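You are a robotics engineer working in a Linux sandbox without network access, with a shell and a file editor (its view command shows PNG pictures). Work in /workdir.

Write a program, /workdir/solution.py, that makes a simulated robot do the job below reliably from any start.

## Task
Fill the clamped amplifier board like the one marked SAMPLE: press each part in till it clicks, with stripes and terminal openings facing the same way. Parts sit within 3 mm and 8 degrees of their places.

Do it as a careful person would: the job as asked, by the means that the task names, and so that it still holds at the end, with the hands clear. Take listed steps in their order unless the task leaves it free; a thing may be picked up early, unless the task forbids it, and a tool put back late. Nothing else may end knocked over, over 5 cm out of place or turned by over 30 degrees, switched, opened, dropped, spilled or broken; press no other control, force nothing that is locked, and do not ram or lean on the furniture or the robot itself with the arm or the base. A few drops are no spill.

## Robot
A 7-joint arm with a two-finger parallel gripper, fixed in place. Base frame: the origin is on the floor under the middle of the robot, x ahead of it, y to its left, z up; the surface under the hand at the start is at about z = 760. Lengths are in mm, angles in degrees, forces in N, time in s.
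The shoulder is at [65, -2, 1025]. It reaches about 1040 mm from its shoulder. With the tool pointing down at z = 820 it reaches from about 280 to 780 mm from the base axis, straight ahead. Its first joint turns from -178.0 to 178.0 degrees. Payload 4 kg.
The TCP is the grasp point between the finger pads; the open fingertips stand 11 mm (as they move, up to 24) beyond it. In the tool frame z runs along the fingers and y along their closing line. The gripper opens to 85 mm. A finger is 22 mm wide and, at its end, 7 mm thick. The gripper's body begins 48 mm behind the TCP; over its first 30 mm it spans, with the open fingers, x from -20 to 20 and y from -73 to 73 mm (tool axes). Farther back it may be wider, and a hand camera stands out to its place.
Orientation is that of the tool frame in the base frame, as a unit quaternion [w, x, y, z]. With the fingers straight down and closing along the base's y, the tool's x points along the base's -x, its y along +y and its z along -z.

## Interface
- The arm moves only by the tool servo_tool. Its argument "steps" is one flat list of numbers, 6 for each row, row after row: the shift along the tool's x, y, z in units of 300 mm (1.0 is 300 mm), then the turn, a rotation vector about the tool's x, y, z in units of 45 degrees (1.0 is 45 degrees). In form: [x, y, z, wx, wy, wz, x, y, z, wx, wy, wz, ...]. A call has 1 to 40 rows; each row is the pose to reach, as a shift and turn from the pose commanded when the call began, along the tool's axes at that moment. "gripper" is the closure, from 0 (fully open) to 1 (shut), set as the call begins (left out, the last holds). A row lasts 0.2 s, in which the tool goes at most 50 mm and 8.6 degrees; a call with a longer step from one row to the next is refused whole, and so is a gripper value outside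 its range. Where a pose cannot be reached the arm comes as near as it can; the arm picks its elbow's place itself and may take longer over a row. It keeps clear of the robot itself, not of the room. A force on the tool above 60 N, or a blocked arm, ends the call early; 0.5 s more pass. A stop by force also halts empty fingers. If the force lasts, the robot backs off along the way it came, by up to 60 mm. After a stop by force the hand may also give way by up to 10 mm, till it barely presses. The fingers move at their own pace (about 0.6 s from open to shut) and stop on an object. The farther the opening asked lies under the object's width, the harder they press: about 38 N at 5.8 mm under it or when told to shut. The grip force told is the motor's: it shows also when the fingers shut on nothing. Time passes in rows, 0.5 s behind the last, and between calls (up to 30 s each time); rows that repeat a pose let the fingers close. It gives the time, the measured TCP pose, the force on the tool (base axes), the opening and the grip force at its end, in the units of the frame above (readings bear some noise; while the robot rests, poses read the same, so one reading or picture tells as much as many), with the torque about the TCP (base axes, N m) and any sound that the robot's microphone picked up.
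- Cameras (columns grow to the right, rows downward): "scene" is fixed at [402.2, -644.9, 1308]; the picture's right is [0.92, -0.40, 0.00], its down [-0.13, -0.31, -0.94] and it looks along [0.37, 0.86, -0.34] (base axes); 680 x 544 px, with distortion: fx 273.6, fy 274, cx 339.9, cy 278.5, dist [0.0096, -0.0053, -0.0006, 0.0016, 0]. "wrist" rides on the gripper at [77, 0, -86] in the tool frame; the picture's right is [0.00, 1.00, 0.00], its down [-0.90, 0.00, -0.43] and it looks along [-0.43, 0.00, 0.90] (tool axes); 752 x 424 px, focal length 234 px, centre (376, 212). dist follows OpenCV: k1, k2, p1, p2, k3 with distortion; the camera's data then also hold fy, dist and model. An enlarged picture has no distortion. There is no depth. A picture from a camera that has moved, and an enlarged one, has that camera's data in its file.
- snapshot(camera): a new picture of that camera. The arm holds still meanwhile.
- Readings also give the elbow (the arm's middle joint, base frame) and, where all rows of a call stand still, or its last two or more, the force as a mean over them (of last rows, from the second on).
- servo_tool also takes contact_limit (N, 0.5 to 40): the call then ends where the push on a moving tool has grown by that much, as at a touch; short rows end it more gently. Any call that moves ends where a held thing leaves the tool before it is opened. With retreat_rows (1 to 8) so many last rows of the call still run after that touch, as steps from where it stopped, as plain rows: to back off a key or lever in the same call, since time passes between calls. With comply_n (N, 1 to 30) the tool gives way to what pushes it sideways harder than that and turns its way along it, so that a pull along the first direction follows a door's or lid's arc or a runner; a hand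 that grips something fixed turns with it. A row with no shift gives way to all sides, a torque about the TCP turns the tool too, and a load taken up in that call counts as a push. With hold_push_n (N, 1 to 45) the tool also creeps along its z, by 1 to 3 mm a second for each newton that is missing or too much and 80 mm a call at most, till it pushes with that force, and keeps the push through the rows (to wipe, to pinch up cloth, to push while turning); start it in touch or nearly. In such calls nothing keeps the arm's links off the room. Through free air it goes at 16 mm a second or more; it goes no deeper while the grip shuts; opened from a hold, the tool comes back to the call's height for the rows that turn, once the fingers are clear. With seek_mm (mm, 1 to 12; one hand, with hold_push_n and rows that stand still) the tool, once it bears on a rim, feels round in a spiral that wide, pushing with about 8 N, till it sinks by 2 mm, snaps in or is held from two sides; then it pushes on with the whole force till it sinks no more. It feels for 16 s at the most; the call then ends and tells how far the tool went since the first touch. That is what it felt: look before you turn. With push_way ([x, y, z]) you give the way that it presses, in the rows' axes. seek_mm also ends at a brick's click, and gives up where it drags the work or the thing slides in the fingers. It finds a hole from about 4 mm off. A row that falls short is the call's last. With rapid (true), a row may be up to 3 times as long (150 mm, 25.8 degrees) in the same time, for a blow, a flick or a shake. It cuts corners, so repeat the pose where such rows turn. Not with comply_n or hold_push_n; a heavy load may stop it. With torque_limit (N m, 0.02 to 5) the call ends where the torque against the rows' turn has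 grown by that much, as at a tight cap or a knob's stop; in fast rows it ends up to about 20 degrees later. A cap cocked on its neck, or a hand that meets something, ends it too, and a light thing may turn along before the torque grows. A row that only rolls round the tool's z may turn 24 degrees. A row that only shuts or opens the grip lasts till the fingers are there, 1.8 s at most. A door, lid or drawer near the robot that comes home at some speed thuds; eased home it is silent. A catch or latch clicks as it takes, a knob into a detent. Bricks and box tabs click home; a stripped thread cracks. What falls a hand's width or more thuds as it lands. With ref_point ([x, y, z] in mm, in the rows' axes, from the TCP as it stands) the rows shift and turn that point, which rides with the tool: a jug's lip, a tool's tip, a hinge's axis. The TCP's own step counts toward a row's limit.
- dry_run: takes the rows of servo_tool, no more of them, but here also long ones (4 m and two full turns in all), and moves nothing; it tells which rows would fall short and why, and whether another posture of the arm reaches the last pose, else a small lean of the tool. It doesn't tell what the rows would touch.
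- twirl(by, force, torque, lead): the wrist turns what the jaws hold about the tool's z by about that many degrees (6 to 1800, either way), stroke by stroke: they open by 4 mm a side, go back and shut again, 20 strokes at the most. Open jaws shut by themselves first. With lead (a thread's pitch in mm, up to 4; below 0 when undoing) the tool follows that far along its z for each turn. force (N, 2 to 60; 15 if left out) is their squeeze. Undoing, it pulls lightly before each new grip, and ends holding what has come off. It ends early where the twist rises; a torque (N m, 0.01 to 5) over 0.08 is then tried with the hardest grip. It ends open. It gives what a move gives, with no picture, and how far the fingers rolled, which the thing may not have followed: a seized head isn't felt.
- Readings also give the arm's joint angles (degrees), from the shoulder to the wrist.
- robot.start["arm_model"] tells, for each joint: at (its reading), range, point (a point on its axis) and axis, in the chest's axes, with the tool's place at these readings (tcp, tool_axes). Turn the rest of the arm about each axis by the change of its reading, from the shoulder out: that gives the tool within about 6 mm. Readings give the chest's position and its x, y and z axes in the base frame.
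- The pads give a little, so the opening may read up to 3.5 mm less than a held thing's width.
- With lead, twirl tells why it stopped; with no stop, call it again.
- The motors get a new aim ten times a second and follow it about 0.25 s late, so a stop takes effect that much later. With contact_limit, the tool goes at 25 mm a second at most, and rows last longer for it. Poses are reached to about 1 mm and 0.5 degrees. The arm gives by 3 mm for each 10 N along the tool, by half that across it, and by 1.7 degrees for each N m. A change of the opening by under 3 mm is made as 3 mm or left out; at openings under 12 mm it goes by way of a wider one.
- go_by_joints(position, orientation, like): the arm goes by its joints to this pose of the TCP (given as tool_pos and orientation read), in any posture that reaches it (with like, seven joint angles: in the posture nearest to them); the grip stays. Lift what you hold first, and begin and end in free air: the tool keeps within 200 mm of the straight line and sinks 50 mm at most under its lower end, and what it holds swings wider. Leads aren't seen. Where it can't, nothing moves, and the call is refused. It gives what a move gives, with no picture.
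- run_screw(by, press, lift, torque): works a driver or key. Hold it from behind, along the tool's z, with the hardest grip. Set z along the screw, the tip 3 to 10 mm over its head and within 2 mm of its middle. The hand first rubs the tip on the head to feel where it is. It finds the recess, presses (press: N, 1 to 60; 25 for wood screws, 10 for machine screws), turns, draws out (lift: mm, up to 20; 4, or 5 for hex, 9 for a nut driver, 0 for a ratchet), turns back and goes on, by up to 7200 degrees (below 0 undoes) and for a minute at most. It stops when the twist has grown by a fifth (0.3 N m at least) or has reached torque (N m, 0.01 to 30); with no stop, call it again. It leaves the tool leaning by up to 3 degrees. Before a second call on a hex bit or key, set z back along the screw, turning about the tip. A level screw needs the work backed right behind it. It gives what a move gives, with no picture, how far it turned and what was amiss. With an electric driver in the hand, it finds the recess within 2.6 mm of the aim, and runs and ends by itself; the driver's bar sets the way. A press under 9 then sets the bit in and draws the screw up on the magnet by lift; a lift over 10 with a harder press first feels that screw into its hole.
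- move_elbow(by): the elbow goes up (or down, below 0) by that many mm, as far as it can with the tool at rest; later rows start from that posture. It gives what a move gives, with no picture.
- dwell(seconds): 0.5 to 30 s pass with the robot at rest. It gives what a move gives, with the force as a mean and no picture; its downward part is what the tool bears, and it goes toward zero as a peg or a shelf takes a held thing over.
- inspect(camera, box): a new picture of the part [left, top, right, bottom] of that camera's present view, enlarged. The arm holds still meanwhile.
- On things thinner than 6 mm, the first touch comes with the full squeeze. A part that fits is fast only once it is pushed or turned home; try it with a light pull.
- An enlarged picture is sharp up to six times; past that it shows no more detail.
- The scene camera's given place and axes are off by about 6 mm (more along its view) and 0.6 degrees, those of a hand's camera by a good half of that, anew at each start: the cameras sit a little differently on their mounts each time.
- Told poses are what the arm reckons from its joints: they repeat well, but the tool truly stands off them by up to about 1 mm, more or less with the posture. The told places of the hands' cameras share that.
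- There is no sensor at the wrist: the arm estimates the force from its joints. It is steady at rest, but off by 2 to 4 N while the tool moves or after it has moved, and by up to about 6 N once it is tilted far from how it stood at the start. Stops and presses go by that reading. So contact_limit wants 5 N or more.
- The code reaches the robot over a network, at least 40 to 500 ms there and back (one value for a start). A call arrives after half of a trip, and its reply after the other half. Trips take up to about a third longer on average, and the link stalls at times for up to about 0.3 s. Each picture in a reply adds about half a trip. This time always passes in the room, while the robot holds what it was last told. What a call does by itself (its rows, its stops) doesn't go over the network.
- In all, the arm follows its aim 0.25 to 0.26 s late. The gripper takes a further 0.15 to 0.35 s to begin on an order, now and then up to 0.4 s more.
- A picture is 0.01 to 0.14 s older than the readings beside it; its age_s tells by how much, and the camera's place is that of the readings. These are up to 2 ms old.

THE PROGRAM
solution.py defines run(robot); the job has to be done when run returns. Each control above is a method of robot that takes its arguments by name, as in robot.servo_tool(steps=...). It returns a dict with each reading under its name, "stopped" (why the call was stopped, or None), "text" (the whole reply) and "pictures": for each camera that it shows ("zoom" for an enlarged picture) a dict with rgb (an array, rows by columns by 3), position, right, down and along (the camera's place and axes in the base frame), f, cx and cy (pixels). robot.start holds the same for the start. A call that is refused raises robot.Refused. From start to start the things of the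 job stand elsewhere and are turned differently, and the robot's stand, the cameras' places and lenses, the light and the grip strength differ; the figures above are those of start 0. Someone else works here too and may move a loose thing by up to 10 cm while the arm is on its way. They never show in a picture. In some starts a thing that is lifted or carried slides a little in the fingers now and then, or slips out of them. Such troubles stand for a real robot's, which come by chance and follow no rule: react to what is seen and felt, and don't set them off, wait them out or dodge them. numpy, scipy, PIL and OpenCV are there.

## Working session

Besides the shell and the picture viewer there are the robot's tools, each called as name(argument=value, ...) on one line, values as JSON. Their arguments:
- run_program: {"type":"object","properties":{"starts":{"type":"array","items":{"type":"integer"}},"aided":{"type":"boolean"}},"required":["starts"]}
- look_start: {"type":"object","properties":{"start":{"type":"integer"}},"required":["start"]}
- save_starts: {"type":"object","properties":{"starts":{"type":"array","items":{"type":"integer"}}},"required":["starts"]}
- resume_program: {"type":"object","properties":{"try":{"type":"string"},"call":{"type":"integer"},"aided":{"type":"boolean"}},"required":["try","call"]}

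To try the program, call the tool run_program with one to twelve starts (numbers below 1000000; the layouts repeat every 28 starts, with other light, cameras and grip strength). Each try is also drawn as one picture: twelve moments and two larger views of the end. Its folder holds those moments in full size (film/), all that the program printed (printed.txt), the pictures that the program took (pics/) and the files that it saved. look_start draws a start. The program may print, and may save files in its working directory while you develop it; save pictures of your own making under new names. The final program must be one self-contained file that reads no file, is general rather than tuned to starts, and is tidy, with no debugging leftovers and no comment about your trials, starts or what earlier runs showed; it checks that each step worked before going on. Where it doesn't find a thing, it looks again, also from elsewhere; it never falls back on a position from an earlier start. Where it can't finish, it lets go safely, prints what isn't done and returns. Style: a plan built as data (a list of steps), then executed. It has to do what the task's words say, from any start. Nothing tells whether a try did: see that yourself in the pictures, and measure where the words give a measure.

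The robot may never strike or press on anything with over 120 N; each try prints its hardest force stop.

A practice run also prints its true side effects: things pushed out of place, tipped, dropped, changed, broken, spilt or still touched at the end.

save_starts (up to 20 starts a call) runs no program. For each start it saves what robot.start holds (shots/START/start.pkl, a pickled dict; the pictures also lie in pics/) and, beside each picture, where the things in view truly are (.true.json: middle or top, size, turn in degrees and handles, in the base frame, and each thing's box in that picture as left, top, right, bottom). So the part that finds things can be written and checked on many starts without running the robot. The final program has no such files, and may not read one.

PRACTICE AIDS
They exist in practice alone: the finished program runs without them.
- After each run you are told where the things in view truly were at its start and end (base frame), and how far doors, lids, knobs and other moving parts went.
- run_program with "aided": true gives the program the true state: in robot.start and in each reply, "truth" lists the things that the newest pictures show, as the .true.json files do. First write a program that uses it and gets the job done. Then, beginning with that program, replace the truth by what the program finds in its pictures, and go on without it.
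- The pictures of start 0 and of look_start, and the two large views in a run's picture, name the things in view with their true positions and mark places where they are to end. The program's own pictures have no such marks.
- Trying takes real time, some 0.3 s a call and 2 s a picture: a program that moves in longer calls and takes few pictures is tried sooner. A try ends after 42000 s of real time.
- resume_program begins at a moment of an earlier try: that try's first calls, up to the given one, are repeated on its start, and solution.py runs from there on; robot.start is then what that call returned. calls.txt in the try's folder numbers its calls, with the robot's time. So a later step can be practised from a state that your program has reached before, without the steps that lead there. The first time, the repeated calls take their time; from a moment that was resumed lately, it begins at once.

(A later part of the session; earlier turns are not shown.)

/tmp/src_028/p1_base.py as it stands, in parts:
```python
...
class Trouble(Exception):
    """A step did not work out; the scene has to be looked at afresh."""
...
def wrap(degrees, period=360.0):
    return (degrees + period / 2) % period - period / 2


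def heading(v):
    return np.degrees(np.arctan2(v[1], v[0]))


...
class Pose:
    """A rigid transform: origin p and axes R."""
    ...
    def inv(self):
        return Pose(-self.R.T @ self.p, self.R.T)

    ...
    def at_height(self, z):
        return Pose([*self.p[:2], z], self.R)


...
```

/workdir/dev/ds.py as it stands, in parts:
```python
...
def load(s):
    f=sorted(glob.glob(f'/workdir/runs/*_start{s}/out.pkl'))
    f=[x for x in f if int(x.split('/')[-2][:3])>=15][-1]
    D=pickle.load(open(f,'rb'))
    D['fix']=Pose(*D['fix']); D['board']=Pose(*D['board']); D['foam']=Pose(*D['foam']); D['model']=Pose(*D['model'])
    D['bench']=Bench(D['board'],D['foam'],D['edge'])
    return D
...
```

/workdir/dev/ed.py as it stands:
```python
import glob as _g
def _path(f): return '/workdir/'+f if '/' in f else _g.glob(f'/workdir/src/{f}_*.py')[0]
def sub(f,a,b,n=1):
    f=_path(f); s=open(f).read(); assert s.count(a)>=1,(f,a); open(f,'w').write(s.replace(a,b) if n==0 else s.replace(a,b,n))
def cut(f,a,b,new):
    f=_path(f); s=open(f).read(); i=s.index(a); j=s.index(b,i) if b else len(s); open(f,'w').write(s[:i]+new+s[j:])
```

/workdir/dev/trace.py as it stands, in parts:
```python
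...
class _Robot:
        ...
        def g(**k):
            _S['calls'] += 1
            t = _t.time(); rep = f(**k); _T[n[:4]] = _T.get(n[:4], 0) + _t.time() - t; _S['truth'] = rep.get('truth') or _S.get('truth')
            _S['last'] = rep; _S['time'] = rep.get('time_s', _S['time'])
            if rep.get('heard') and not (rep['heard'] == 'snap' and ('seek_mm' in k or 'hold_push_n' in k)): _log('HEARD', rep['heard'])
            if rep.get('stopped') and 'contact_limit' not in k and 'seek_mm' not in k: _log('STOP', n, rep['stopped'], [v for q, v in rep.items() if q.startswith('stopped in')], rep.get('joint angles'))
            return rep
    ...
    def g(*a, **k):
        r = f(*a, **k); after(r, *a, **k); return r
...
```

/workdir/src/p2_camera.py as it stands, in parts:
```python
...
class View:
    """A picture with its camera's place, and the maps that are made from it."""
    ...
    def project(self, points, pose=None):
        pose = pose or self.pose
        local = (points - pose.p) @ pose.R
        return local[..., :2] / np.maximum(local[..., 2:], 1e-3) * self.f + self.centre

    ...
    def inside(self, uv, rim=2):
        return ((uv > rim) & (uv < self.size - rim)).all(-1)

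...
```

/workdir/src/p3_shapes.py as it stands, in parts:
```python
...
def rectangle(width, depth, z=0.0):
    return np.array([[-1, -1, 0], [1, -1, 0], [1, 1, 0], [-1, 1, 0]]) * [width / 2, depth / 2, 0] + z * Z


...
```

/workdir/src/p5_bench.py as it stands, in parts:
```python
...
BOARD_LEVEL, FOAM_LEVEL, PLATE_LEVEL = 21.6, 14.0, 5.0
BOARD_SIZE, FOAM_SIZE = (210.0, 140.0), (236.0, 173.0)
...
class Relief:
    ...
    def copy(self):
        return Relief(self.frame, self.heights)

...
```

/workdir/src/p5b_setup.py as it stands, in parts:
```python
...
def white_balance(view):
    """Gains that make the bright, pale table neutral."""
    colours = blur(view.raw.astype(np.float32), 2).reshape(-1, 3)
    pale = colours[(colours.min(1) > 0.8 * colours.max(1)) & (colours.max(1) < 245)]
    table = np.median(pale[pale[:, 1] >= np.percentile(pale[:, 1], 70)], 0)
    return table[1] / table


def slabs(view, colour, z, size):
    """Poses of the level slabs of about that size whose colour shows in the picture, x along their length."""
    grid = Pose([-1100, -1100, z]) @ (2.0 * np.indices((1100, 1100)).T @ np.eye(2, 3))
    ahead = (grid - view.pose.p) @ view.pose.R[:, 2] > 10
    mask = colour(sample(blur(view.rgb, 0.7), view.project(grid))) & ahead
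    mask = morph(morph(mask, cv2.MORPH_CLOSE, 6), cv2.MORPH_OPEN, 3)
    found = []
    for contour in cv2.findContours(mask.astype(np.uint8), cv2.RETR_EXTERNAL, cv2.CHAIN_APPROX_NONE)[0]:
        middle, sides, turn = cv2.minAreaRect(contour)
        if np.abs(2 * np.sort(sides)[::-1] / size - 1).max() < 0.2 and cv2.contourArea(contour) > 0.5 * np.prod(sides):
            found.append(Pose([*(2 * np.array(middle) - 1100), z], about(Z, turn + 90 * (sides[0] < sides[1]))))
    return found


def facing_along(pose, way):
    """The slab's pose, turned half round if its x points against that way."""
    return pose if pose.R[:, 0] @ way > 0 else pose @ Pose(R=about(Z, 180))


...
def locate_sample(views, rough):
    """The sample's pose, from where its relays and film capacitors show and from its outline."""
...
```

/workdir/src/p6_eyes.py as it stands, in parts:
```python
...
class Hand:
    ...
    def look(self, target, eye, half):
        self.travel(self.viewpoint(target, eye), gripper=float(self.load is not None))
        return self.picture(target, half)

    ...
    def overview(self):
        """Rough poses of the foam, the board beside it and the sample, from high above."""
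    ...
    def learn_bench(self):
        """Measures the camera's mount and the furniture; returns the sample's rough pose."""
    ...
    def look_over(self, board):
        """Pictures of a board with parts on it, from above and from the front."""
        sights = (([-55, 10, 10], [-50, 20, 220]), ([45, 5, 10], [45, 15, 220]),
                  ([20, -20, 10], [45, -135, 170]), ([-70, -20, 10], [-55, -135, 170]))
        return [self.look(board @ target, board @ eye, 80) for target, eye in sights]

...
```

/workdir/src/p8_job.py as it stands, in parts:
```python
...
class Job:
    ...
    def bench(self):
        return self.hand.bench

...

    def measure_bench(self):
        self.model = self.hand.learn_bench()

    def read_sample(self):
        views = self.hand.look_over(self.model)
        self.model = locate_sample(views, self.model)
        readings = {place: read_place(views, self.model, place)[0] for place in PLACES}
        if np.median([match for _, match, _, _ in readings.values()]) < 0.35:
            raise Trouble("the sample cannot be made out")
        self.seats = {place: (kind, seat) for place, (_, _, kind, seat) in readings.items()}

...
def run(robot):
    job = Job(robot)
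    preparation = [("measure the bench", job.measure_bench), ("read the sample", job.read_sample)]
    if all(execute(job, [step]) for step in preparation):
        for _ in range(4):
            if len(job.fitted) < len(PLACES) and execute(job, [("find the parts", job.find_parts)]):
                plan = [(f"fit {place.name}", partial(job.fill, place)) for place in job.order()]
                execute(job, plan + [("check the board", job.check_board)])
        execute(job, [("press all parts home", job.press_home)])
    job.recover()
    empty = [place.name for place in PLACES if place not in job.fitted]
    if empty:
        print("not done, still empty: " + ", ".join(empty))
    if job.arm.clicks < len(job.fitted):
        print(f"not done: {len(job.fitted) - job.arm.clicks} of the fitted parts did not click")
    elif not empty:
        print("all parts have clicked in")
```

```bash
cd /workdir && rm -rf /tmp/src_029 && cp -r src /tmp/src_029
cat dev/log.sh dev/tr.sh dev/shots.py dev/raw.py; cat src/p6_eyes.py; cat runs/029_start13/log.txt
```

```text
#!/bin/bash
# log.sh RUN from to : condensed log
awk -v a=$2 -v b=$3 '{c=substr($1,2)+0; if(c>=a&&c<=b)print}' /workdir/runs/$1*/log.txt | grep -v -e ' foam \[' -e ' took' -e STOP -e 'hover match [01]\.[5-9]' -e 'hover match 1' -e 'lower left -\?0\.[0-9]  ' | sed -e 's/ [0-9]*s\]/]/' -e 's/  */ /g' -e 's/\[ /[/g' -e 's/capacitor/cap/' -e 's/terminal block/term/' -e 's/the arm was stopped on its way: //' -e 's/ score / s/' -e 's/ match//' -e 's/ Fz.*//' -e 's/2: it sank.*/sank/' -e '/hover/s/ J .*//' -e 's/lower left/L/' -e 's/ open [0-9.]*//' -e 's/ERR/E/' -e 's/ yaw / y/' -e 's/ tilt / t/g' -e 's/in hand shift/ih/' -e 's/ moved / m/' -e 's/study //' -e 's/ merit / m/' -e 's/INSERTED/INS/' | cut -c1-125
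#!/bin/bash
# tr.sh RUN [before] : log lines leading up to each trouble
/workdir/dev/log.sh $1 0 99999 | grep -B${2:-4} -e TROUBLE -e HEARD | sed -e 's/ J \[.*//' -e 's/; the commanded pose.*//' | cut -c1-110
# usage: shots.py RUN regex lo hi  -> /tmp/g.jpg with crops whose log line matches
import sys,re,glob,cv2,numpy as np
d=sorted(glob.glob(f'/workdir/runs/{sys.argv[1]}*'))[0]; pat=sys.argv[2]; lo,hi=int(sys.argv[3]),int(sys.argv[4]); i=0; L=[]; C={}
for line in open(d+'/log.txt'):
    n=2 if '] study' in line else 1 if 'hover match' in line or 'in hand match' in line else 0
    c=int(line[1:].split()[0]) if line[0]=='[' else -1
    for k in range(i,i+n):
        if lo<=c<=hi and re.search(pat,line):
            im=C.setdefault(k//35,cv2.imread(f'{d}/shots{k//35}.jpg')); r,q=divmod(k%35,7); L.append(im[200*r:200*r+200,200*q:200*q+200])
    i+=n
L=L[:35]; L+=[0*L[0]]*(-len(L)%7); cv2.imwrite('/tmp/g.jpg',np.vstack([np.hstack(L[i:i+7]) for i in range(0,len(L),7)]))
# usage: raw.py RUNDIR call call ... -> /tmp/g.jpg of the raw pictures at these inspect calls
import sys,glob,os,cv2,numpy as np
d=sorted(glob.glob(f'/workdir/runs/{sys.argv[1]}*'))[0]
calls=[int(l.split()[0]) for l in open(d+'/calls.txt') if l.strip().endswith('inspect')]
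fs=sorted(glob.glob(d+'/pics/*_zoom.png'),key=lambda f:int(os.path.basename(f).split('_')[0]))
L=[]
for c in map(int,sys.argv[2:]):
    c=max(k for k in calls if k<=c); im=cv2.resize(cv2.imread(fs[calls.index(c)]),(466,263),interpolation=cv2.INTER_AREA); cv2.putText(im,str(c),(3,14),0,.5,(0,255,255),1); L.append(im)
L+=[0*L[0]]*(-len(L)%3); cv2.imwrite('/tmp/g.jpg',np.vstack([np.hstack(L[i:i+3]) for i in range(0,len(L),3)]))


# ---------------------------------------------------------------- looking

TRAVEL = 105.0


class Hand:
    """The arm with its camera, moving over the bench; `load` outlines what it holds, in the tool frame."""

    def __init__(self, robot):
        self.robot, self.arm = robot, Arm(robot)
        self.correction, self.balance = Pose(), 1.0
        self.bench = self.obstacles = self.load = None
        self.table = TABLE_GUESS

    def picture(self, target, half):
        """A picture from where the camera is, enlarged to `half` mm round the target."""
        local = (self.arm.pose @ MOUNT @ self.correction).inv() @ target
        size = np.array([WIDTH, HEIGHT])
        reach = np.round(size / 2 * np.clip(half * FOCAL / max(local[2], 1) / (HEIGHT / 2), 1 / 6, 1))
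        middle = np.round(np.clip(local[:2] / max(local[2], 1) * FOCAL + size / 2, reach, size - reach))
        box = np.r_[middle - reach, middle + reach].astype(int).tolist()
        view = View(self.robot.inspect(camera="wrist", box=box)["pictures"]["zoom"], self.correction, self.balance)
        self.arm.adjust(view.tool)
        furniture = self.bench.blocks + self.bench.pots if self.bench else []
        return view.furnish(furniture + hand_boxes(view.tool, self.arm.opening), target)

    def least_height(self, tool):
        """How low the tool may pass there. A load is carried low, so that it cannot fall far."""
        if self.load is None:
            points, gap, floor = np.vstack(undersides(tool.R, 85)) + tool.p, 15, self.table + 60
        else:
            points = np.vstack([np.vstack(undersides(tool.R, self.arm.opening)) + tool.p, tool @ self.load])
            gap, floor = 7, self.table + 22
        tops = floor if self.obstacles is None else np.maximum(self.obstacles.at(points), floor)
        return tool.p[2] + (tops + gap - points[:, 2]).max()

    def route(self, goal):
        """Rows that go up, over all that is on the way, and down to the goal."""
        step = 38.0 if self.load is None else 22.0
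        rows = [self.arm.aim] + self.arm.way(goal, step)
        least = ndimage.maximum_filter1d([self.least_height(row) for row in rows], 3)
        heights, order = np.maximum(least, [row.p[2] for row in rows]), np.arange(len(rows))
        heights = (heights - 0.8 * step * np.abs(order - order[:, None])).max(1)
        rows = [self.arm.kinematics.within_reach(row.at_height(height)) for row, height in zip(rows, heights)]
        return blend(self.arm.aim, rows[0], step=step) + rows + blend(rows[-1], goal, step=step)

    def travel(self, goal, **options):
        self.arm.move(goal, self.route, **options)

    def viewpoint(self, target, eye):
        """A tool pose that shows the target from about there, with little turning."""
        outward = unit(eye * [1, 1, 0])
        present = swing_twist(self.arm.aim.R)[1]
        for retreat in range(0, 200, 20):
            spot = eye + retreat * (0.5 * Z - outward)
            options = []
            for turn, lean, nod in product(range(-180, 180, 30), (0, 15, 30), (0, 15, -15)):
                R = about(np.cross(outward, Z), lean) @ tool_axes(present + turn, nod)
                tool = Pose(spot - R @ MOUNT.p, R)
                x, y, z = (tool @ MOUNT).inv() @ target
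                if z > 0 and abs(x) < 1.05 * z and -0.68 * z < y < 0.02 * z:
                    options.append((abs(turn) + 2 * lean + 2 * abs(nod), tool))
            for _, tool in sorted(options, key=lambda option: option[0])[:25]:
                if tool.p[2] > max(self.table + 80, self.least_height(tool) - 3) and self.arm.kinematics.margin(tool) > 8:
                    return tool
        raise Trouble("a place is out of the camera's reach")

    def look(self, target, eye, half):
        self.travel(self.viewpoint(target, eye), gripper=float(self.load is not None))
        return self.picture(target, half)

    def get_clear(self):
        """Rises from wherever the hand is, as far as the arm will go, and unwinds the arm if it is twisted."""
        arm = self.arm
        arm.rise(np.clip(self.table + TRAVEL - arm.aim.p[2], 15, 120))
        if abs(arm.joints[2]) > 55 or abs(arm.joints[6]) > 165 or arm.joints[5] > 112 or arm.joints[3] < 12:
            home = unit(arm.aim.p * [1, 1, 0]) * 500 + (self.table + 280) * Z
            arm.run(blend(arm.aim, Pose(home, tool_axes(swing_twist(arm.aim.R)[1]))))
            arm.unwind(home)

    def aim_camera(self, eye, turn, lean, roll=0.0):
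        """Takes the camera to a point, turned by `turn` from the side away from the robot."""
        R = tool_axes(heading(eye) + 180 + turn, lean) @ about(X, roll)
        goal = Pose(eye - R @ MOUNT.p, R)
        if self.arm.kinematics.margin(goal) < 4:
            return False
        self.arm.move(goal, gripper=0.0)
        return True

    def overview(self):
        """Rough poses of the foam, the board beside it and the sample, from high above."""
        for turn, reach in product((0, -30, 30, -70, 70, -110, 110), (540, 440)):
            azimuth = heading(self.robot.start["tool_pos"]) + turn
            if not self.aim_camera(about(Z, azimuth) @ [reach, 0, self.table + 440], 0, 35):
                continue
            picture = self.robot.snapshot(camera="wrist")["pictures"]["wrist"]
            self.balance = white_balance(View(picture))
            view = View(picture, balance=self.balance)
            foams = slabs(view, pink, self.table + FOAM_LEVEL, FOAM_SIZE)
            boards = slabs(view, crimson, self.table + BOARD_LEVEL, BOARD_SIZE)
            if foams and len(boards) > 1:
                board, model = sorted(boards, key=lambda pose: np.linalg.norm(pose.p - foams[0].p))[:2]
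                return [facing_along(pose, foams[0].p - board.p) for pose in (foams[0], board, model)]
        raise Trouble("the foam and the two boards are not to be seen")

    def learn_bench(self):
        """Measures the camera's mount and the furniture; returns the sample's rough pose."""
        foam, board, model = self.overview()
        views = []
        for turn, lean, roll in ((90, 0, 0), (70, 25, -20), (0, 0, 0), (0, 40, 0), (-20, 20, 25), (-90, 0, 0),
                                 (-90, 45, 0), (-110, -15, 0), (-160, 0, 0), (-45, -10, -15), (40, -15, 15), (0, -20, 0)):
            R = tool_axes(heading(board.p) + 180 + turn, lean) @ about(X, roll)
            if len(views) < 7 and self.aim_camera(board.p - 215 * R @ about(Y, -8) @ Z, turn, lean, roll):
                views.append(self.picture(board.p, 105))
        self.correction, board = calibrate(views, board)
        self.table = board.p[2] - BOARD_LEVEL
        self.bench = Bench(board, foam, -300)
        views = [self.look(foam @ [0, y, 0], foam @ [x, y, 240], 125) for x, y in ((-40, -90), (40, -20))]
        self.bench = Bench(board, self.fit_foam(views, (12, 6, 3, 1.5, 1)), table_edge(board, views))
        self.obstacles = Relief(board, self.table + 60)
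        return model.at_height(board.p[2])

    def fit_foam(self, views, reaches):
        return refine(outline(*FOAM_SIZE), self.bench.foam, views, (20, 20, 0.01, 0.01, 0.01, 5), reaches=reaches)[0]

    def look_at_foam(self):
        """Measures anew where the foam lies, from farther off if it has been moved; returns a picture of it."""
        foam, board, edge = self.bench.foam, self.bench.board, self.bench.edge
        view = self.look(foam.p, foam @ [0, 0, 215], 110)
        if (pink(view.rgb) & view.backdrop("table")).sum() > 1500 * view.zoom ** 2:
            for pose in slabs(self.look(foam.p, foam @ [0, -60, 360], 300), pink, foam.p[2], FOAM_SIZE):
                self.bench = Bench(board, facing_along(pose, foam.R[:, 0]), edge)
                view = self.look(pose.p, pose @ [0, 0, 215], 110)
        self.bench = Bench(board, self.fit_foam([view], (12, 5, 2.5, 1.5, 1)), edge)
        return view

    def look_into_corners(self):
        """Closer pictures of the foam's four quarters."""
        foam = self.bench.foam
        return [self.look(foam @ corner, foam @ (corner + 200 * Z), 80) for corner in rectangle(130, 90)]

    def look_over(self, board):
        """Pictures of a board with parts on it, from above and from the front."""
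        sights = (([-55, 10, 10], [-50, 20, 220]), ([45, 5, 10], [45, 15, 220]),
                  ([20, -20, 10], [45, -135, 170]), ([-70, -20, 10], [-55, -135, 170]))
        return [self.look(board @ target, board @ eye, 80) for target, eye in sights]

    def look_round(self, point):
        """Pictures of what lies about a point, from four sides."""
        return [self.look(point, point + offset, 110) for offset in circle(90, 4, 200)]

    def survey(self, wide):
        """Pictures of all the table round the foam; a wide survey takes in more, and from other places."""
        foam, views = self.bench.foam, []
        xs = (-340, -225, -110, 0, 115, 230) if wide else (-270, -160, -50, 65, 180)
        for row, y in enumerate((-150, -50, 50, 150) if wide else (-120, 0, 120)):
            for x in xs[::1 - 2 * (row % 2)]:
                views.append(self.look(foam @ [0.9 * x, 0.8 * y + 10, -10], foam @ [x, y, 225], 130))
        return views
[30 61s] TROUBLE the sample cannot be made out J [ 94.  56.  28.  53. -24.  76.  14.]
[39 77s] TROUBLE the sample cannot be made out J [ 96.  54.  20.  56. -17.  73.   7.]
```

```bash
cd /workdir && python dev/raw.py 029_start13 23 26 28 30 33 35 37 39 && ls runs/029_start13/pics | head -30
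```

```text
000_scene.json
000_scene.png
000_wrist.json
000_wrist.png
003_wrist.json
003_wrist.png
005_wrist.json
005_wrist.png
008_zoom.json
008_zoom.png
010_zoom.json
010_zoom.png
013_zoom.json
013_zoom.png
015_zoom.json
015_zoom.png
018_zoom.json
018_zoom.png
020_zoom.json
020_zoom.png
023_zoom.json
023_zoom.png
025_zoom.json
025_zoom.png
028_zoom.json
028_zoom.png
031_zoom.json
031_zoom.png
033_zoom.json
033_zoom.png
```

View /tmp/g.jpg

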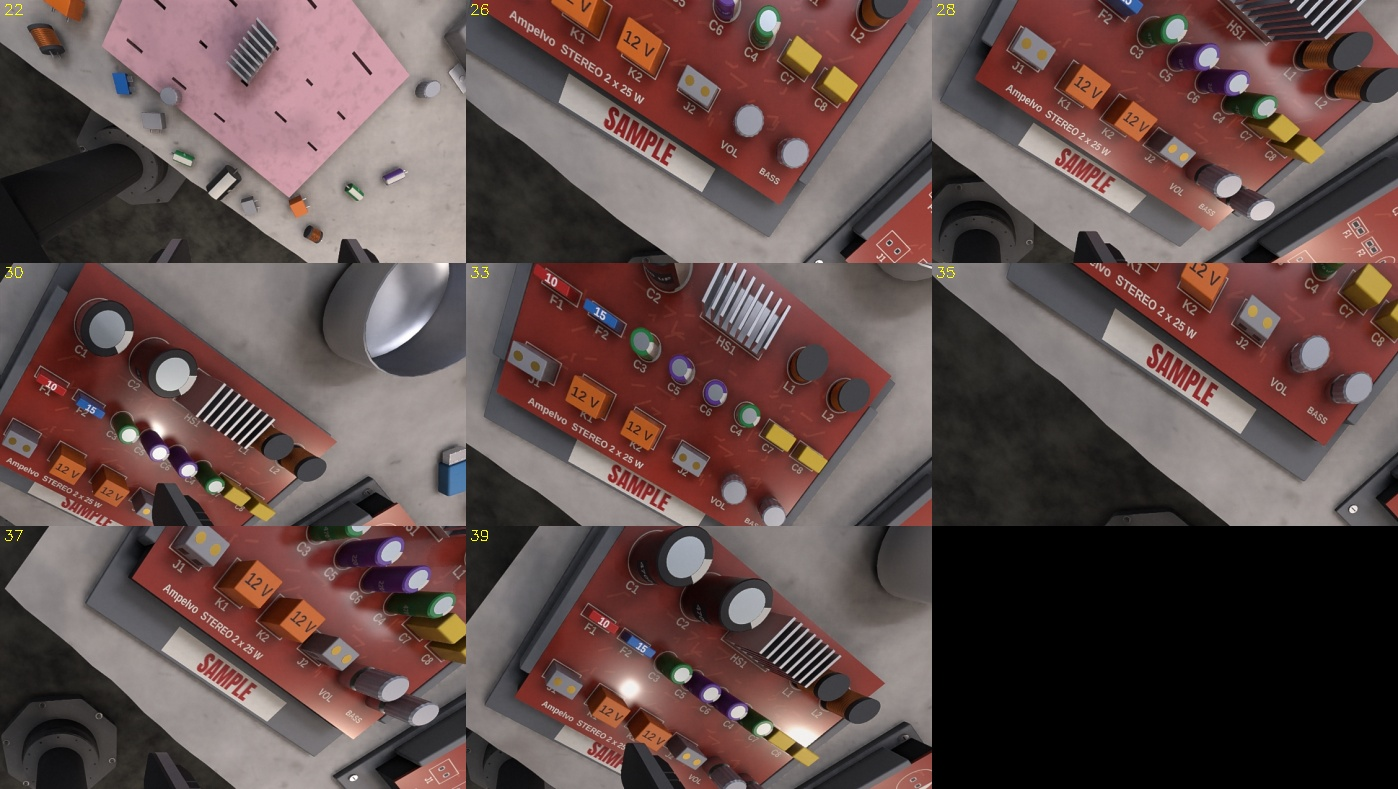

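```bash
cd /workdir && cat > /tmp/s.py <<'E'
exec(open('/workdir/dev/rp.py').read())
np.set_printoptions(suppress=True,precision=1,linewidth=200)
ims=[]
for d in sorted(glob.glob('/workdir/runs/02[5-9]_start*')):
    for f in sorted(glob.glob(d+'/pics/00[1-9]_wrist.png')):
        pic=json.load(open(f[:-3]+'json')); pic['rgb']=cv2.imread(f)[...,::-1].copy()
        bal=white_balance(View(pic)); v=View(pic,balance=bal)
        foams=slabs(v,pink,774,FOAM_SIZE); boards=slabs(v,crimson,781.6,BOARD_SIZE)
        try:
            S=pickle.load(open(d+'/state.pkl','rb')); B=Pose(*S['board']); M=Pose(*list(S['states'].values())[0]['model']) if S['states'] else B
        except Exception as e: continue
        print(d[-12:],f[-13:-10],len(foams),[( (B.inv()@b.p)[:2], round(wrap(heading((B.inv()@b).R[:,0]),180))) for b in boards],'true model',(B.inv()@M.p)[:2],round(heading((B.inv()@M).R[:,0])))
        if d.endswith('029_start13'):
            im=cv2.imread(f)
            for b in boards: cv2.polylines(im,[v.project(b@rectangle(*BOARD_SIZE)).astype(np.int32)],True,(0,255,0))
            ims.append(im)
cv2.imwrite('/tmp/g.jpg',np.hstack(ims))
E
timeout 500 python /tmp/s.py | sed -e 's/array//g' -e 's/np.float64//g'
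```

```text
s/025_start0 003 1 [(([-293.9,  -34.2]), 0), (([-1.9,  3.6]), 0)] true model [-292.8  -30. ] 0
/025_start17 003 1 [(([-298.8,    1.5]), 0), (([-3.2, 14.5]), 0)] true model [-293.5    4.2] 2
/025_start22 003 1 [(([-277.5,  -37.7]), -3), (([-1.6,  2.3]), 0)] true model [-275.3  -31.3] -4
s/025_start6 003 1 [(([ 1.9, -3.1]), 0)] true model [-271.   -23.2] -5
s/025_start6 005 1 [(([ 0.1, -5.7]), 1)] true model [-271.   -23.2] -5
s/025_start6 008 1 [] true model [-271.   -23.2] -5
s/026_start1 003 1 [(([-272.5,  -28.5]), -10), (([-3. , -3.1]), 0)] true model [-272.9  -16.5] -10
/026_start10 003 1 [(([ 1.7, -6.7]), 0)] true model [-257.1   -3.2] -4
/026_start10 005 1 [(([-237.1,  -21.9]), -3), (([ 1. , -8.1]), 0)] true model [-257.1   -3.2] -4
/026_start19 003 1 [(([-257.7,  -41. ]), 1), (([5.2, 3.3]), 0)] true model [-263.5  -37.1] 1
/026_start20 003 1 [(([-272.1,  -22.4]), -1), (([3.2, 1.1]), 0)] true model [-279.7  -16.8] -1
/026_start24 003 1 [] true model [-275.   -52.1] 0
/026_start24 005 1 [(([-4. , -2.9]), 0)] true model [-275.   -52.1] 0
/026_start24 007 0 [] true model [-275.   -52.1] 0
/026_start27 003 1 [(([ 5.6, -7. ]), 0)] true model [-269.8   -2.4] -4
/026_start27 005 1 [(([-253.2,  -20.8]), -5), (([ 3.5, -7.7]), 0)] true model [-269.8   -2.4] -4
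s/026_start7 003 1 [(([-285.7,  -10.8]), 3), (([-2.1, -3.7]), 0)] true model [-282.5    4.6] 1
s/028_start1 003 1 [(([-272.5,  -28.3]), -10), (([-3. , -3.2]), 0)] true model [-272.7  -16.4] -10
s/028_start2 003 1 [(([-271.8,  -29.7]), 8), (([-4.8, -0.8]), 0)] true model [-264.1  -18.8] 8
/028_start27 003 1 [(([ 5.6, -7. ]), 0)] true model [-269.8   -2.2] -4
/028_start27 005 1 [(([-253.3,  -20.7]), -5), (([ 3.5, -8.4]), 0)] true model [-269.8   -2.2] -4
s/028_start4 003 1 [(([ 4.2, -1.4]), 0)] true model [-289.    -6.4] -1
s/028_start4 005 1 [(([ 4.2, -2.1]), 0)] true model [-289.    -6.4] -1
s/028_start4 008 1 [] true model [-289.    -6.4] -1
s/028_start5 003 1 [(([-295.1,  -30.4]), 1), (([-1.8, -0.9]), 0)] true model [-288.3  -20.7] 1
s/028_start7 003 1 [(([-285.4,  -11.1]), 4), (([-2. , -3.7]), 0)] true model [-282.6    4.4] 1
/029_start11 003 1 [(([-273.6,  -35.4]), 14), (([-3.3,  0.6]), 0)] true model [-272.5  -26.8] 13
/029_start12 003 1 [(([ 7.3, -1. ]), 0)] true model [-274.3  -25.4] -1
/029_start12 005 1 [(([ 5.8, -3.8]), 0)] true model [-274.3  -25.4] -1
/029_start12 008 0 [] true model [-274.3  -25.4] -1
/029_start13 003 1 [(([-0.5, -3.7]), 0)] true model [0. 0.] 0
/029_start13 005 1 [(([-255.5,  -31.5]), -81), (([-0.5, -3.7]), 0)] true model [0. 0.] 0
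/029_start14 003 1 [(([-5.3,  2.2]), 0)] true model [-279.2  -38.3] -7
/029_start14 005 1 [(([-4.6,  2.9]), 0)] true model [-279.2  -38.3] -7
/029_start14 008 1 [] true model [-279.2  -38.3] -7
s/029_start8 003 1 [(([-264.,  -44.]), 6), (([-5.4,  1.2]), 0)] true model [-257.9  -35.6] 5
s/029_start9 003 1 [(([-272.9,  -31.6]), -2), (([-3. , -4.3]), 0)] true model [-290.7  -19. ] -2
```

View /tmp/g.jpg

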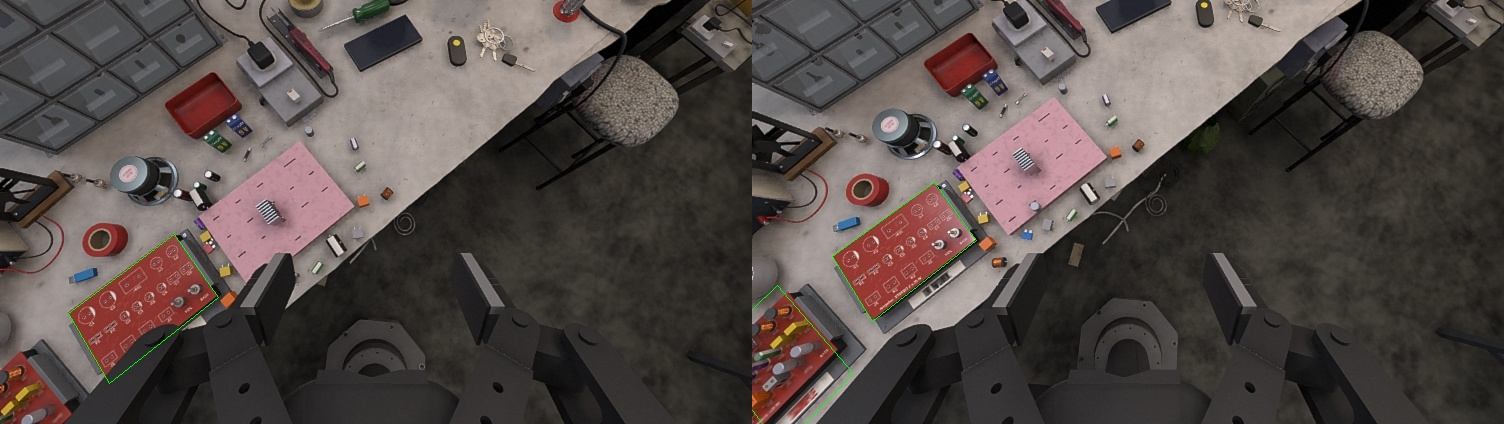

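```bash
cd /workdir && python - <<'E'
exec(open('/workdir/dev/ed.py').read())
sub('p6','''"""Rough poses of the foam, the board beside it and the sample, from high above."""''','''"""Rough poses of the foam and the board beside it, from high above."""''')
cut('p6','''            foams = slabs(view, pink''','''    def learn_bench''','''            for foam, board in product(slabs(view, pink, self.table + FOAM_LEVEL, FOAM_SIZE),
                                       slabs(view, crimson, self.table + BOARD_LEVEL, BOARD_SIZE)):
                if np.linalg.norm(foam.p - board.p) < 400:
                    return facing_along(foam, foam.p - board.p), facing_along(board, foam.p - board.p)
        raise Trouble("the foam and the board are not to be seen")

''')
sub('p6','''"""Measures the camera's mount and the furniture; returns the sample's rough pose."""
        foam, board, model = self.overview()''','''"""Measures the camera's mount and the furniture."""
        foam, board = self.overview()''')
sub('p6','''        return model.at_height(board.p[2])
''','''
    def find_sample(self):
        """The rough pose of the other red board."""
        board = self.bench.board
        for spot in [-280, -20, 0], [-240, 30, 0], [-400, -20, 0], [-100, 150, 0], [550, 0, 0]:
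            view = self.look(board @ spot, board @ np.add(spot, [0, -40, 380]), 260)
            for model in slabs(view, crimson, board.p[2], BOARD_SIZE):
                if np.linalg.norm(model.p - board.p) > 140:
                    return facing_along(model, board.R[:, 0])
        raise Trouble("the sample is not to be seen")
''')
sub('p5b','''"""Poses of the level slabs of about that size whose colour shows in the picture, x along their length."""''','''"""Poses of the level slabs of about that size and colour that lie within the picture, x along their length."""''')
sub('p5b','''    return found


def facing''','''    return [pose for pose in found if view.inside(view.project(pose @ rectangle(*size))).all()]


def facing''')
sub('p8','''    def measure_bench(self):
        self.model = self.hand.learn_bench()

    def read_sample(self):
        views = self.hand.look_over(self.model)
        self.model = locate_sample(views, self.model)''','''    def read_sample(self):
        rough = self.hand.find_sample()
        views = self.hand.look_over(rough)
        self.model = locate_sample(views, rough)''')
sub('p8','job.measure_bench','job.hand.learn_bench')
E
grep -n "found\|TROUBLE" runs/029_start11/log.txt | cut -c1-230; dev/log.sh 029_start11 0 110
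```

```text
14:[157 318s] found 19 missing [] low []
233:[702 1582s] found 9 missing ['green capacitor'] low []
234:[702 1582s] TROUBLE no green capacitor is to be found J [ 50.  35.  40. 104. -28.  51. -12.]
238:[793 1729s] found 9 missing ['green capacitor'] low []
239:[793 1729s] TROUBLE no green capacitor is to be found J [ 57.  38.  52. 105. -37.  55.  -4.]
338:[1021 2214s] TROUBLE the pins of the large capacitor do not find the slot J [ 35.  77.  -5.  26.  30. 109.  39.]
366:[1101 2361s] TROUBLE the pins of the large capacitor do not find the slot J [ 41.  73.  -0.  38.  32. 101.  43.]
430:[1236 2701s] TROUBLE the knob sits badly in the fingers J [ 44.  36.   3. 112.  53.  22.  83.]
441:[1261 2759s] TROUBLE the knob sits badly in the fingers J [44. 43. -5. 94. 40. 49. 62.]
477:[1344 2945s] TROUBLE the relay does not sit still in the fingers J [ 38.  49. -36.  84.  32.  58.  52.]
577:[1667 3646s] found 2 missing ['green capacitor'] low []
600:[1711 3757s] TROUBLE the knob sits badly in the fingers J [  6.  38. -15. 110. -34.  21. -96.]
623:[1761 3876s] TROUBLE the knob is not between the fingers J [ 12.  49. -30.  88.  29.  51.  68.]
656:[1852 4043s] TROUBLE the pins of the large capacitor do not find the slot J [ 36.  77.  -3.  26.  28. 108.  40.]
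684:[1932 4190s] TROUBLE the pins of the large capacitor do not find the slot J [ 41.  74.   0.  36.  32. 102.  45.]
695:[2060 4447s] found 3 missing [] low []
698:[2068 4466s] TROUBLE no green capacitor is to be found J [ 31.  31.  12. 104.  -8.  46. -27.]
708:[2189 4705s] found 3 missing [] low ['green capacitor at [ 8.7 -4.1  6.1] tilt 90 score 0.54']
711:[2197 4723s] TROUBLE no green capacitor is to be found J [ 34.  31.  17. 103. -12.  47. -23.]
722:[2336 4989s] found 3 missing [] low ['green capacitor at [ 8.5 -4.   6.1] tilt 90 score 0.55']
733:[2460 5237s] found 3 missing [] low ['green capacitor at [ 9.  -4.8  6.3] tilt 90 score 0.54']
736:[2468 5258s] TROUBLE no green capacitor is to be found J [ 30.  31.  12. 104.  -8.  46. -26.]
[28] sample C1:l4/12 C2:l5/7 HS1:h4 L1:c6 L2:c5 F1:r5/123 F2:b5/108 C3:g5/31 C5:p5/42 C6:p5/35 C4:g4/41 C7:f7 C8:f6 J1:t3/15 
[62] choke at [167.3 18.6 -5.1] t90 s0.70 m1.1 174 E [-0.6 0.5 0.2] y-86 t90
[67] choke at [-35.4 -125.1 -5.4] t90 s0.84 m1.2 180 E [-1.1 1.5 -0.1] y-32 t90
[71] film cap at [185.6 61.8 -9.1] t90 s0.81 m0.0 180 E [0.2 1.5 0.2] y-0 t90
[75] blue fuse at [140.9 -75. -11.6] t90 s0.80 m0.8 2 E [0.7 2. -0.3] y0 t90
[79] purple cap at [-145.5 -119.2 -7.5] t90 s0.81 m2.0 3 E [-0.2 -0.6 0.8] y89 t90
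[83] term at [-83.9 -125.1 -8. ] t90 s0.71 m1.2 1 E [-0.2 1.6 0.3] y-0 t90
[87] purple cap at [32.3 -123.4 -7.6] t90 s0.76 m1.0 2 E [-0.3 1.5 0.7] y-90 t90
[91] green cap at [94.4 -140.3 -7.8] t90 s0.77 m2.2 2 E [0.1 0.4 0.5] y-89 t90
[95] green cap at [194.7 -86.4 -7.6] t90 s0.80 m1.3 6 E [-0.7 1.1 0.7] y89 t90
[99] heat sink at [74.7 61.2 13.6] t0 s0.68 m1.0 180 E [-0.3 1.2 -0.1] y-0 t0
[105] large cap at [-137.3 127.8 -1.9] t90 s0.61 m0.4 1 E [0.5 1. 0.4] y1 t90
```

```bash
cd /workdir && head -1 runs/029_start11/log.txt; head -1 runs/029_start8/log.txt; dev/log.sh 029_start11 560 702 | tail -22; echo; dev/log.sh 029_start11 940 1021 | tail -30; grep "study" runs/029_start11/log.txt | grep green | cut -c1-150
```

```text
[28 53s] sample  C1:l4/12 C2:l5/7 HS1:h4 L1:c6 L2:c5 F1:r5/123 F2:b5/108 C3:g5/31 C5:p5/42 C6:p5/35 C4:g4/41 C7:f7 C8:f6 J1:t3/15 K1:r7 K2:r7 J2:t3/22 VOL:k6 BASS:k6 fitted 0 clicks 0
[28 59s] sample  C1:l4/39 C2:l5/39 HS1:h6 L1:c7 L2:c7 F1:r6/96 F2:b6/93 C3:g6/42 C5:p6/44 C6:p5/34 C4:g5/37 C7:f8 C8:f6 J1:t4/6 K1:r7 K2:r8 J2:t3/20 VOL:k6 BASS:k6 fitted 0 clicks 0
[563] green cap at [-2.3 21.5 10. ] t0 s0.90 m4.3 0 E [0.2 1.1 0.3] y0 t0
[563] PLAN insert green cap lean 0 w 13.0 m0.87
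[570] ih [-0.1 0. -0.1] turn 0.0 E [-0. -0.7 -0.2] y3 t0
[572] L 5.7 touch
[573] seek [0.2, -0.8, -8.2] snap sank
[574] INS green cap 9 off [0.5 -0. -2.4]
[576] == C4
[583] green cap at [192.6 -87.6 -7.6] t90 s0.76 m0.4 1 E [-0.9 1.4 0.7] y-90 t90
[583] PLAN lay green cap lean 0 w 13.0 m0.99
[591] L -1.2 touch
[602] NOT FOUND green cap at [12. 0. 6.5] t90 s1.00 
[638] NOT FOUND heat sink at [227.6 147. 9.6] t106 s0.44 
[644] green cap at [8.9 -1.1 6.5] t90 s0.46 m0.2 2 E [0.9 2. 1.7] y-1 t90
[648] heat sink at [74.1 64.8 12.9] t1 s0.64 m1.6 1 E [0.8 1.1 -0.8] y-0 t0
[702] green cap at [8.8 -1.8 5.9] t90 s0.52 m0.4 2 E [0.4 1.5 1.2] y-0 t90
[702] found 9 missing ['green cap'] low []
[702] TROUBLE no green cap is to be found J [50. 35. 40. 104. -28. 51. -12.]

[948] large cap at [-34.9 35.1 12.1] t90 s0.59 m1.5 37 E [1. 1.1 1.4] y-1 t90
[948] PLAN stand large cap lean 50 w 25.0 m0.45
[955] ih [0. -0. 0.] turn 0.0 E [1.3 -0.1 0.7] y37 t0
[957] L 2.9 touch
[960] L 3.1 touch
[963] L 2.8 touch
[966] L 3.1 touch
[969] L 2.9 touch
[972] L 3.1 touch
[975] L 2.8 touch
[978] L 3.0 touch
[981] L 2.8 touch
[984] L 3.0 touch
[987] L 2.8 touch
[990] L 2.8 touch
[993] L 2.9 touch
[996] L 3.0 touch
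[999] L 3.0 touch
[1002] L 3.0 touch
[1005] L 2.8 touch
[1008] L 3.1 touch
[1011] L 2.9 touch
[1014] L 2.9 touch
[1017] L 2.9 touch
[1020] L 3.0 touch
[1021] TROUBLE the pins of the large cap do not find the slot J [35. 77. -5. 26. 30. 109. 39.]
[91 194s] study green capacitor at [  94.4 -140.3   -7.8] tilt 90 score 0.77 moved 2.2 2 ERR [0.1 0.4 0.5] yaw -89 tilt 90
[95 202s] study green capacitor at [194.7 -86.4  -7.6] tilt 90 score 0.80 moved 1.3 6 ERR [-0.7  1.1  0.7] yaw 89 tilt 90
[544 1252s] study green capacitor at [  93.2 -138.5   -7.8] tilt 90 score 0.74 moved 0.1 1 ERR [-0.   0.4  0.5] yaw -111 tilt 90
[563 1291s] study green capacitor at [-2.3 21.5 10. ] tilt 0 score 0.90 moved 4.3 0 ERR [0.2 1.1 0.3] yaw 0 tilt 0
[583 1339s] study green capacitor at [192.6 -87.6  -7.6] tilt 90 score 0.76 moved 0.4 1 ERR [-0.9  1.4  0.7] yaw -90 tilt 90
[602 1396s] study NOT FOUND green capacitor at [12.   0.   6.5] tilt 90 score 1.00 
[644 1488s] study green capacitor at [ 8.9 -1.1  6.5] tilt 90 score 0.46 moved 0.2 2 ERR [0.9 2.  1.7] yaw -1 tilt 90
[702 1582s] study green capacitor at [ 8.8 -1.8  5.9] tilt 90 score 0.52 moved 0.4 2 ERR [0.4 1.5 1.2] yaw -0 tilt 90
[739 1644s] study green capacitor at [ 9.  -1.7  6.2] tilt 90 score 0.50 moved 0.0 0 ERR [0.5 1.5 1.5] yaw 0 tilt 90
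[793 1729s] study green capacitor at [ 8.7 -1.3  6.4] tilt 90 score 0.45 moved 0.8 1 ERR [0.6 2.  1.7] yaw 0 tilt 90
[1603 3522s] study green capacitor at [10.3 -2.   6.5] tilt 90 score 0.45 moved 0.6 4 ERR [1.1 2.3 0.8] yaw 0 tilt 90
[1661 3635s] study NOT FOUND green capacitor at [ 9.8 -2.3  6.3] tilt 90 score 0.48 
[1996 4321s] study NOT FOUND green capacitor at [ 8.7 -3.7  6.2] tilt 90 score 0.44 
[2054 4436s] study green capacitor at [ 8.9 -4.   6.1] tilt 90 score 0.55 moved 0.7 2 ERR [0.3 1.4 0.4] yaw 0 tilt 90
[2068 4466s] study NOT FOUND green capacitor at [ 8.9 -4.   6.1] tilt 90 score 0.55 
[2125 4581s] study green capacitor at [ 8.7 -4.1  6.1] tilt 90 score 0.54 moved 0.6 4 ERR [0.3 1.5 0.4] yaw 1 tilt 90
[2183 4694s] study NOT FOUND green capacitor at [ 7.9 -4.2  5.8] tilt 90 score 0.42 
[2197 4723s] study NOT FOUND green capacitor at [ 8.7 -4.1  6.1] tilt 90 score 0.54 
[2258 4840s] study NOT FOUND green capacitor at [ 8.  -3.4  6. ] tilt 90 score 0.45 
[2324 4967s] study green capacitor at [ 8.5 -4.   6.1] tilt 90 score 0.55 moved 1.2 4 ERR [0.4 1.5 0.3] yaw 1 tilt 90
[2344 5006s] study NOT FOUND green capacitor at [ 8.5 -4.   6.1] tilt 90 score 0.55 
[2390 5098s] study green capacitor at [ 9.  -4.8  6.3] tilt 90 score 0.54 moved 0.4 3 ERR [0.4 1.3 0.6] yaw 1 tilt 90
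[2448 5213s] study green capacitor at [ 8.3 -4.8  5.8] tilt 90 score 0.46 moved 0.4 8 ERR [-0.   1.8  0.1] yaw -0 tilt 90
[2468 5258s] study NOT FOUND green capacitor at [ 9.  -4.8  6.3] tilt 90 score 0.54 
```

```bash
cd /workdir && python dev/shots.py 029_start11 "study.*(green|large|knob)" 580 1270; python - <<'E'
import pickle,glob,numpy as np,cv2
np.set_printoptions(suppress=True,precision=2)
for f in sorted(glob.glob('/workdir/runs/02[89]*/state.pkl')):
    S=pickle.load(open(f,'rb')); print(f[14:26],S['fix'][0],np.degrees(cv2.Rodrigues(S['fix'][1])[0].ravel()),S['board'][0],S['balance'])
E
```

```text
028_start1/s [ 2.87  1.   -6.47] [ 0.34 -0.11  0.12] [485.41 437.17 782.22] [0.96 1.   1.  ]
028_start2/s [ 2.02 -1.93  1.81] [-0.26  0.34 -0.07] [344.49 506.72 782.07] [0.96 1.   0.95]
028_start27/ [ 1.93 -0.93 -5.3 ] [ 0.19 -0.3   0.02] [449.99 470.92 781.87] [1.   1.   0.95]
028_start4/s [ 0.49 -0.35  2.99] [ 0.14 -0.42 -0.3 ] [379.5  472.43 782.03] [0.96 1.   1.01]
028_start5/s [0.89 1.13 6.09] [ 0.14  0.34 -0.16] [485.91 435.34 782.97] [0.97 1.   1.01]
028_start7/s [-0.18 -1.11  4.15] [ 0.25 -0.08  0.16] [451.02 471.17 782.05] [0.96 1.   1.  ]
029_start11/ [ 2.68  0.28 -0.15] [-0.07 -0.01  0.33] [379.39 472.72 781.9 ] [0.97 1.   0.97]
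029_start12/ [ 0.82  1.55 -3.92] [ 0.05 -0.22 -0.1 ] [415.09 506.35 781.76] [0.97 1.   0.97]
029_start13/ [ 0.83 -0.88 -5.02] [0.29 0.2  0.07] [414.52 435.74 781.82] [0.93 1.   1.02]
029_start14/ [ 1.36 -2.68 -0.89] [-0.2   0.44 -0.07] [378.73 542.19 781.98] [0.95 1.   1.03]
029_start8/s [3.33 2.38 4.07] [-0.02  0.18  0.06] [380.98 471.36 781.93] [0.98 1.   0.99]
029_start9/s [ 0.27 -0.84 -1.18] [0.15 0.19 0.08] [343.65 507.42 781.95] [1.02 1.   0.91]
```

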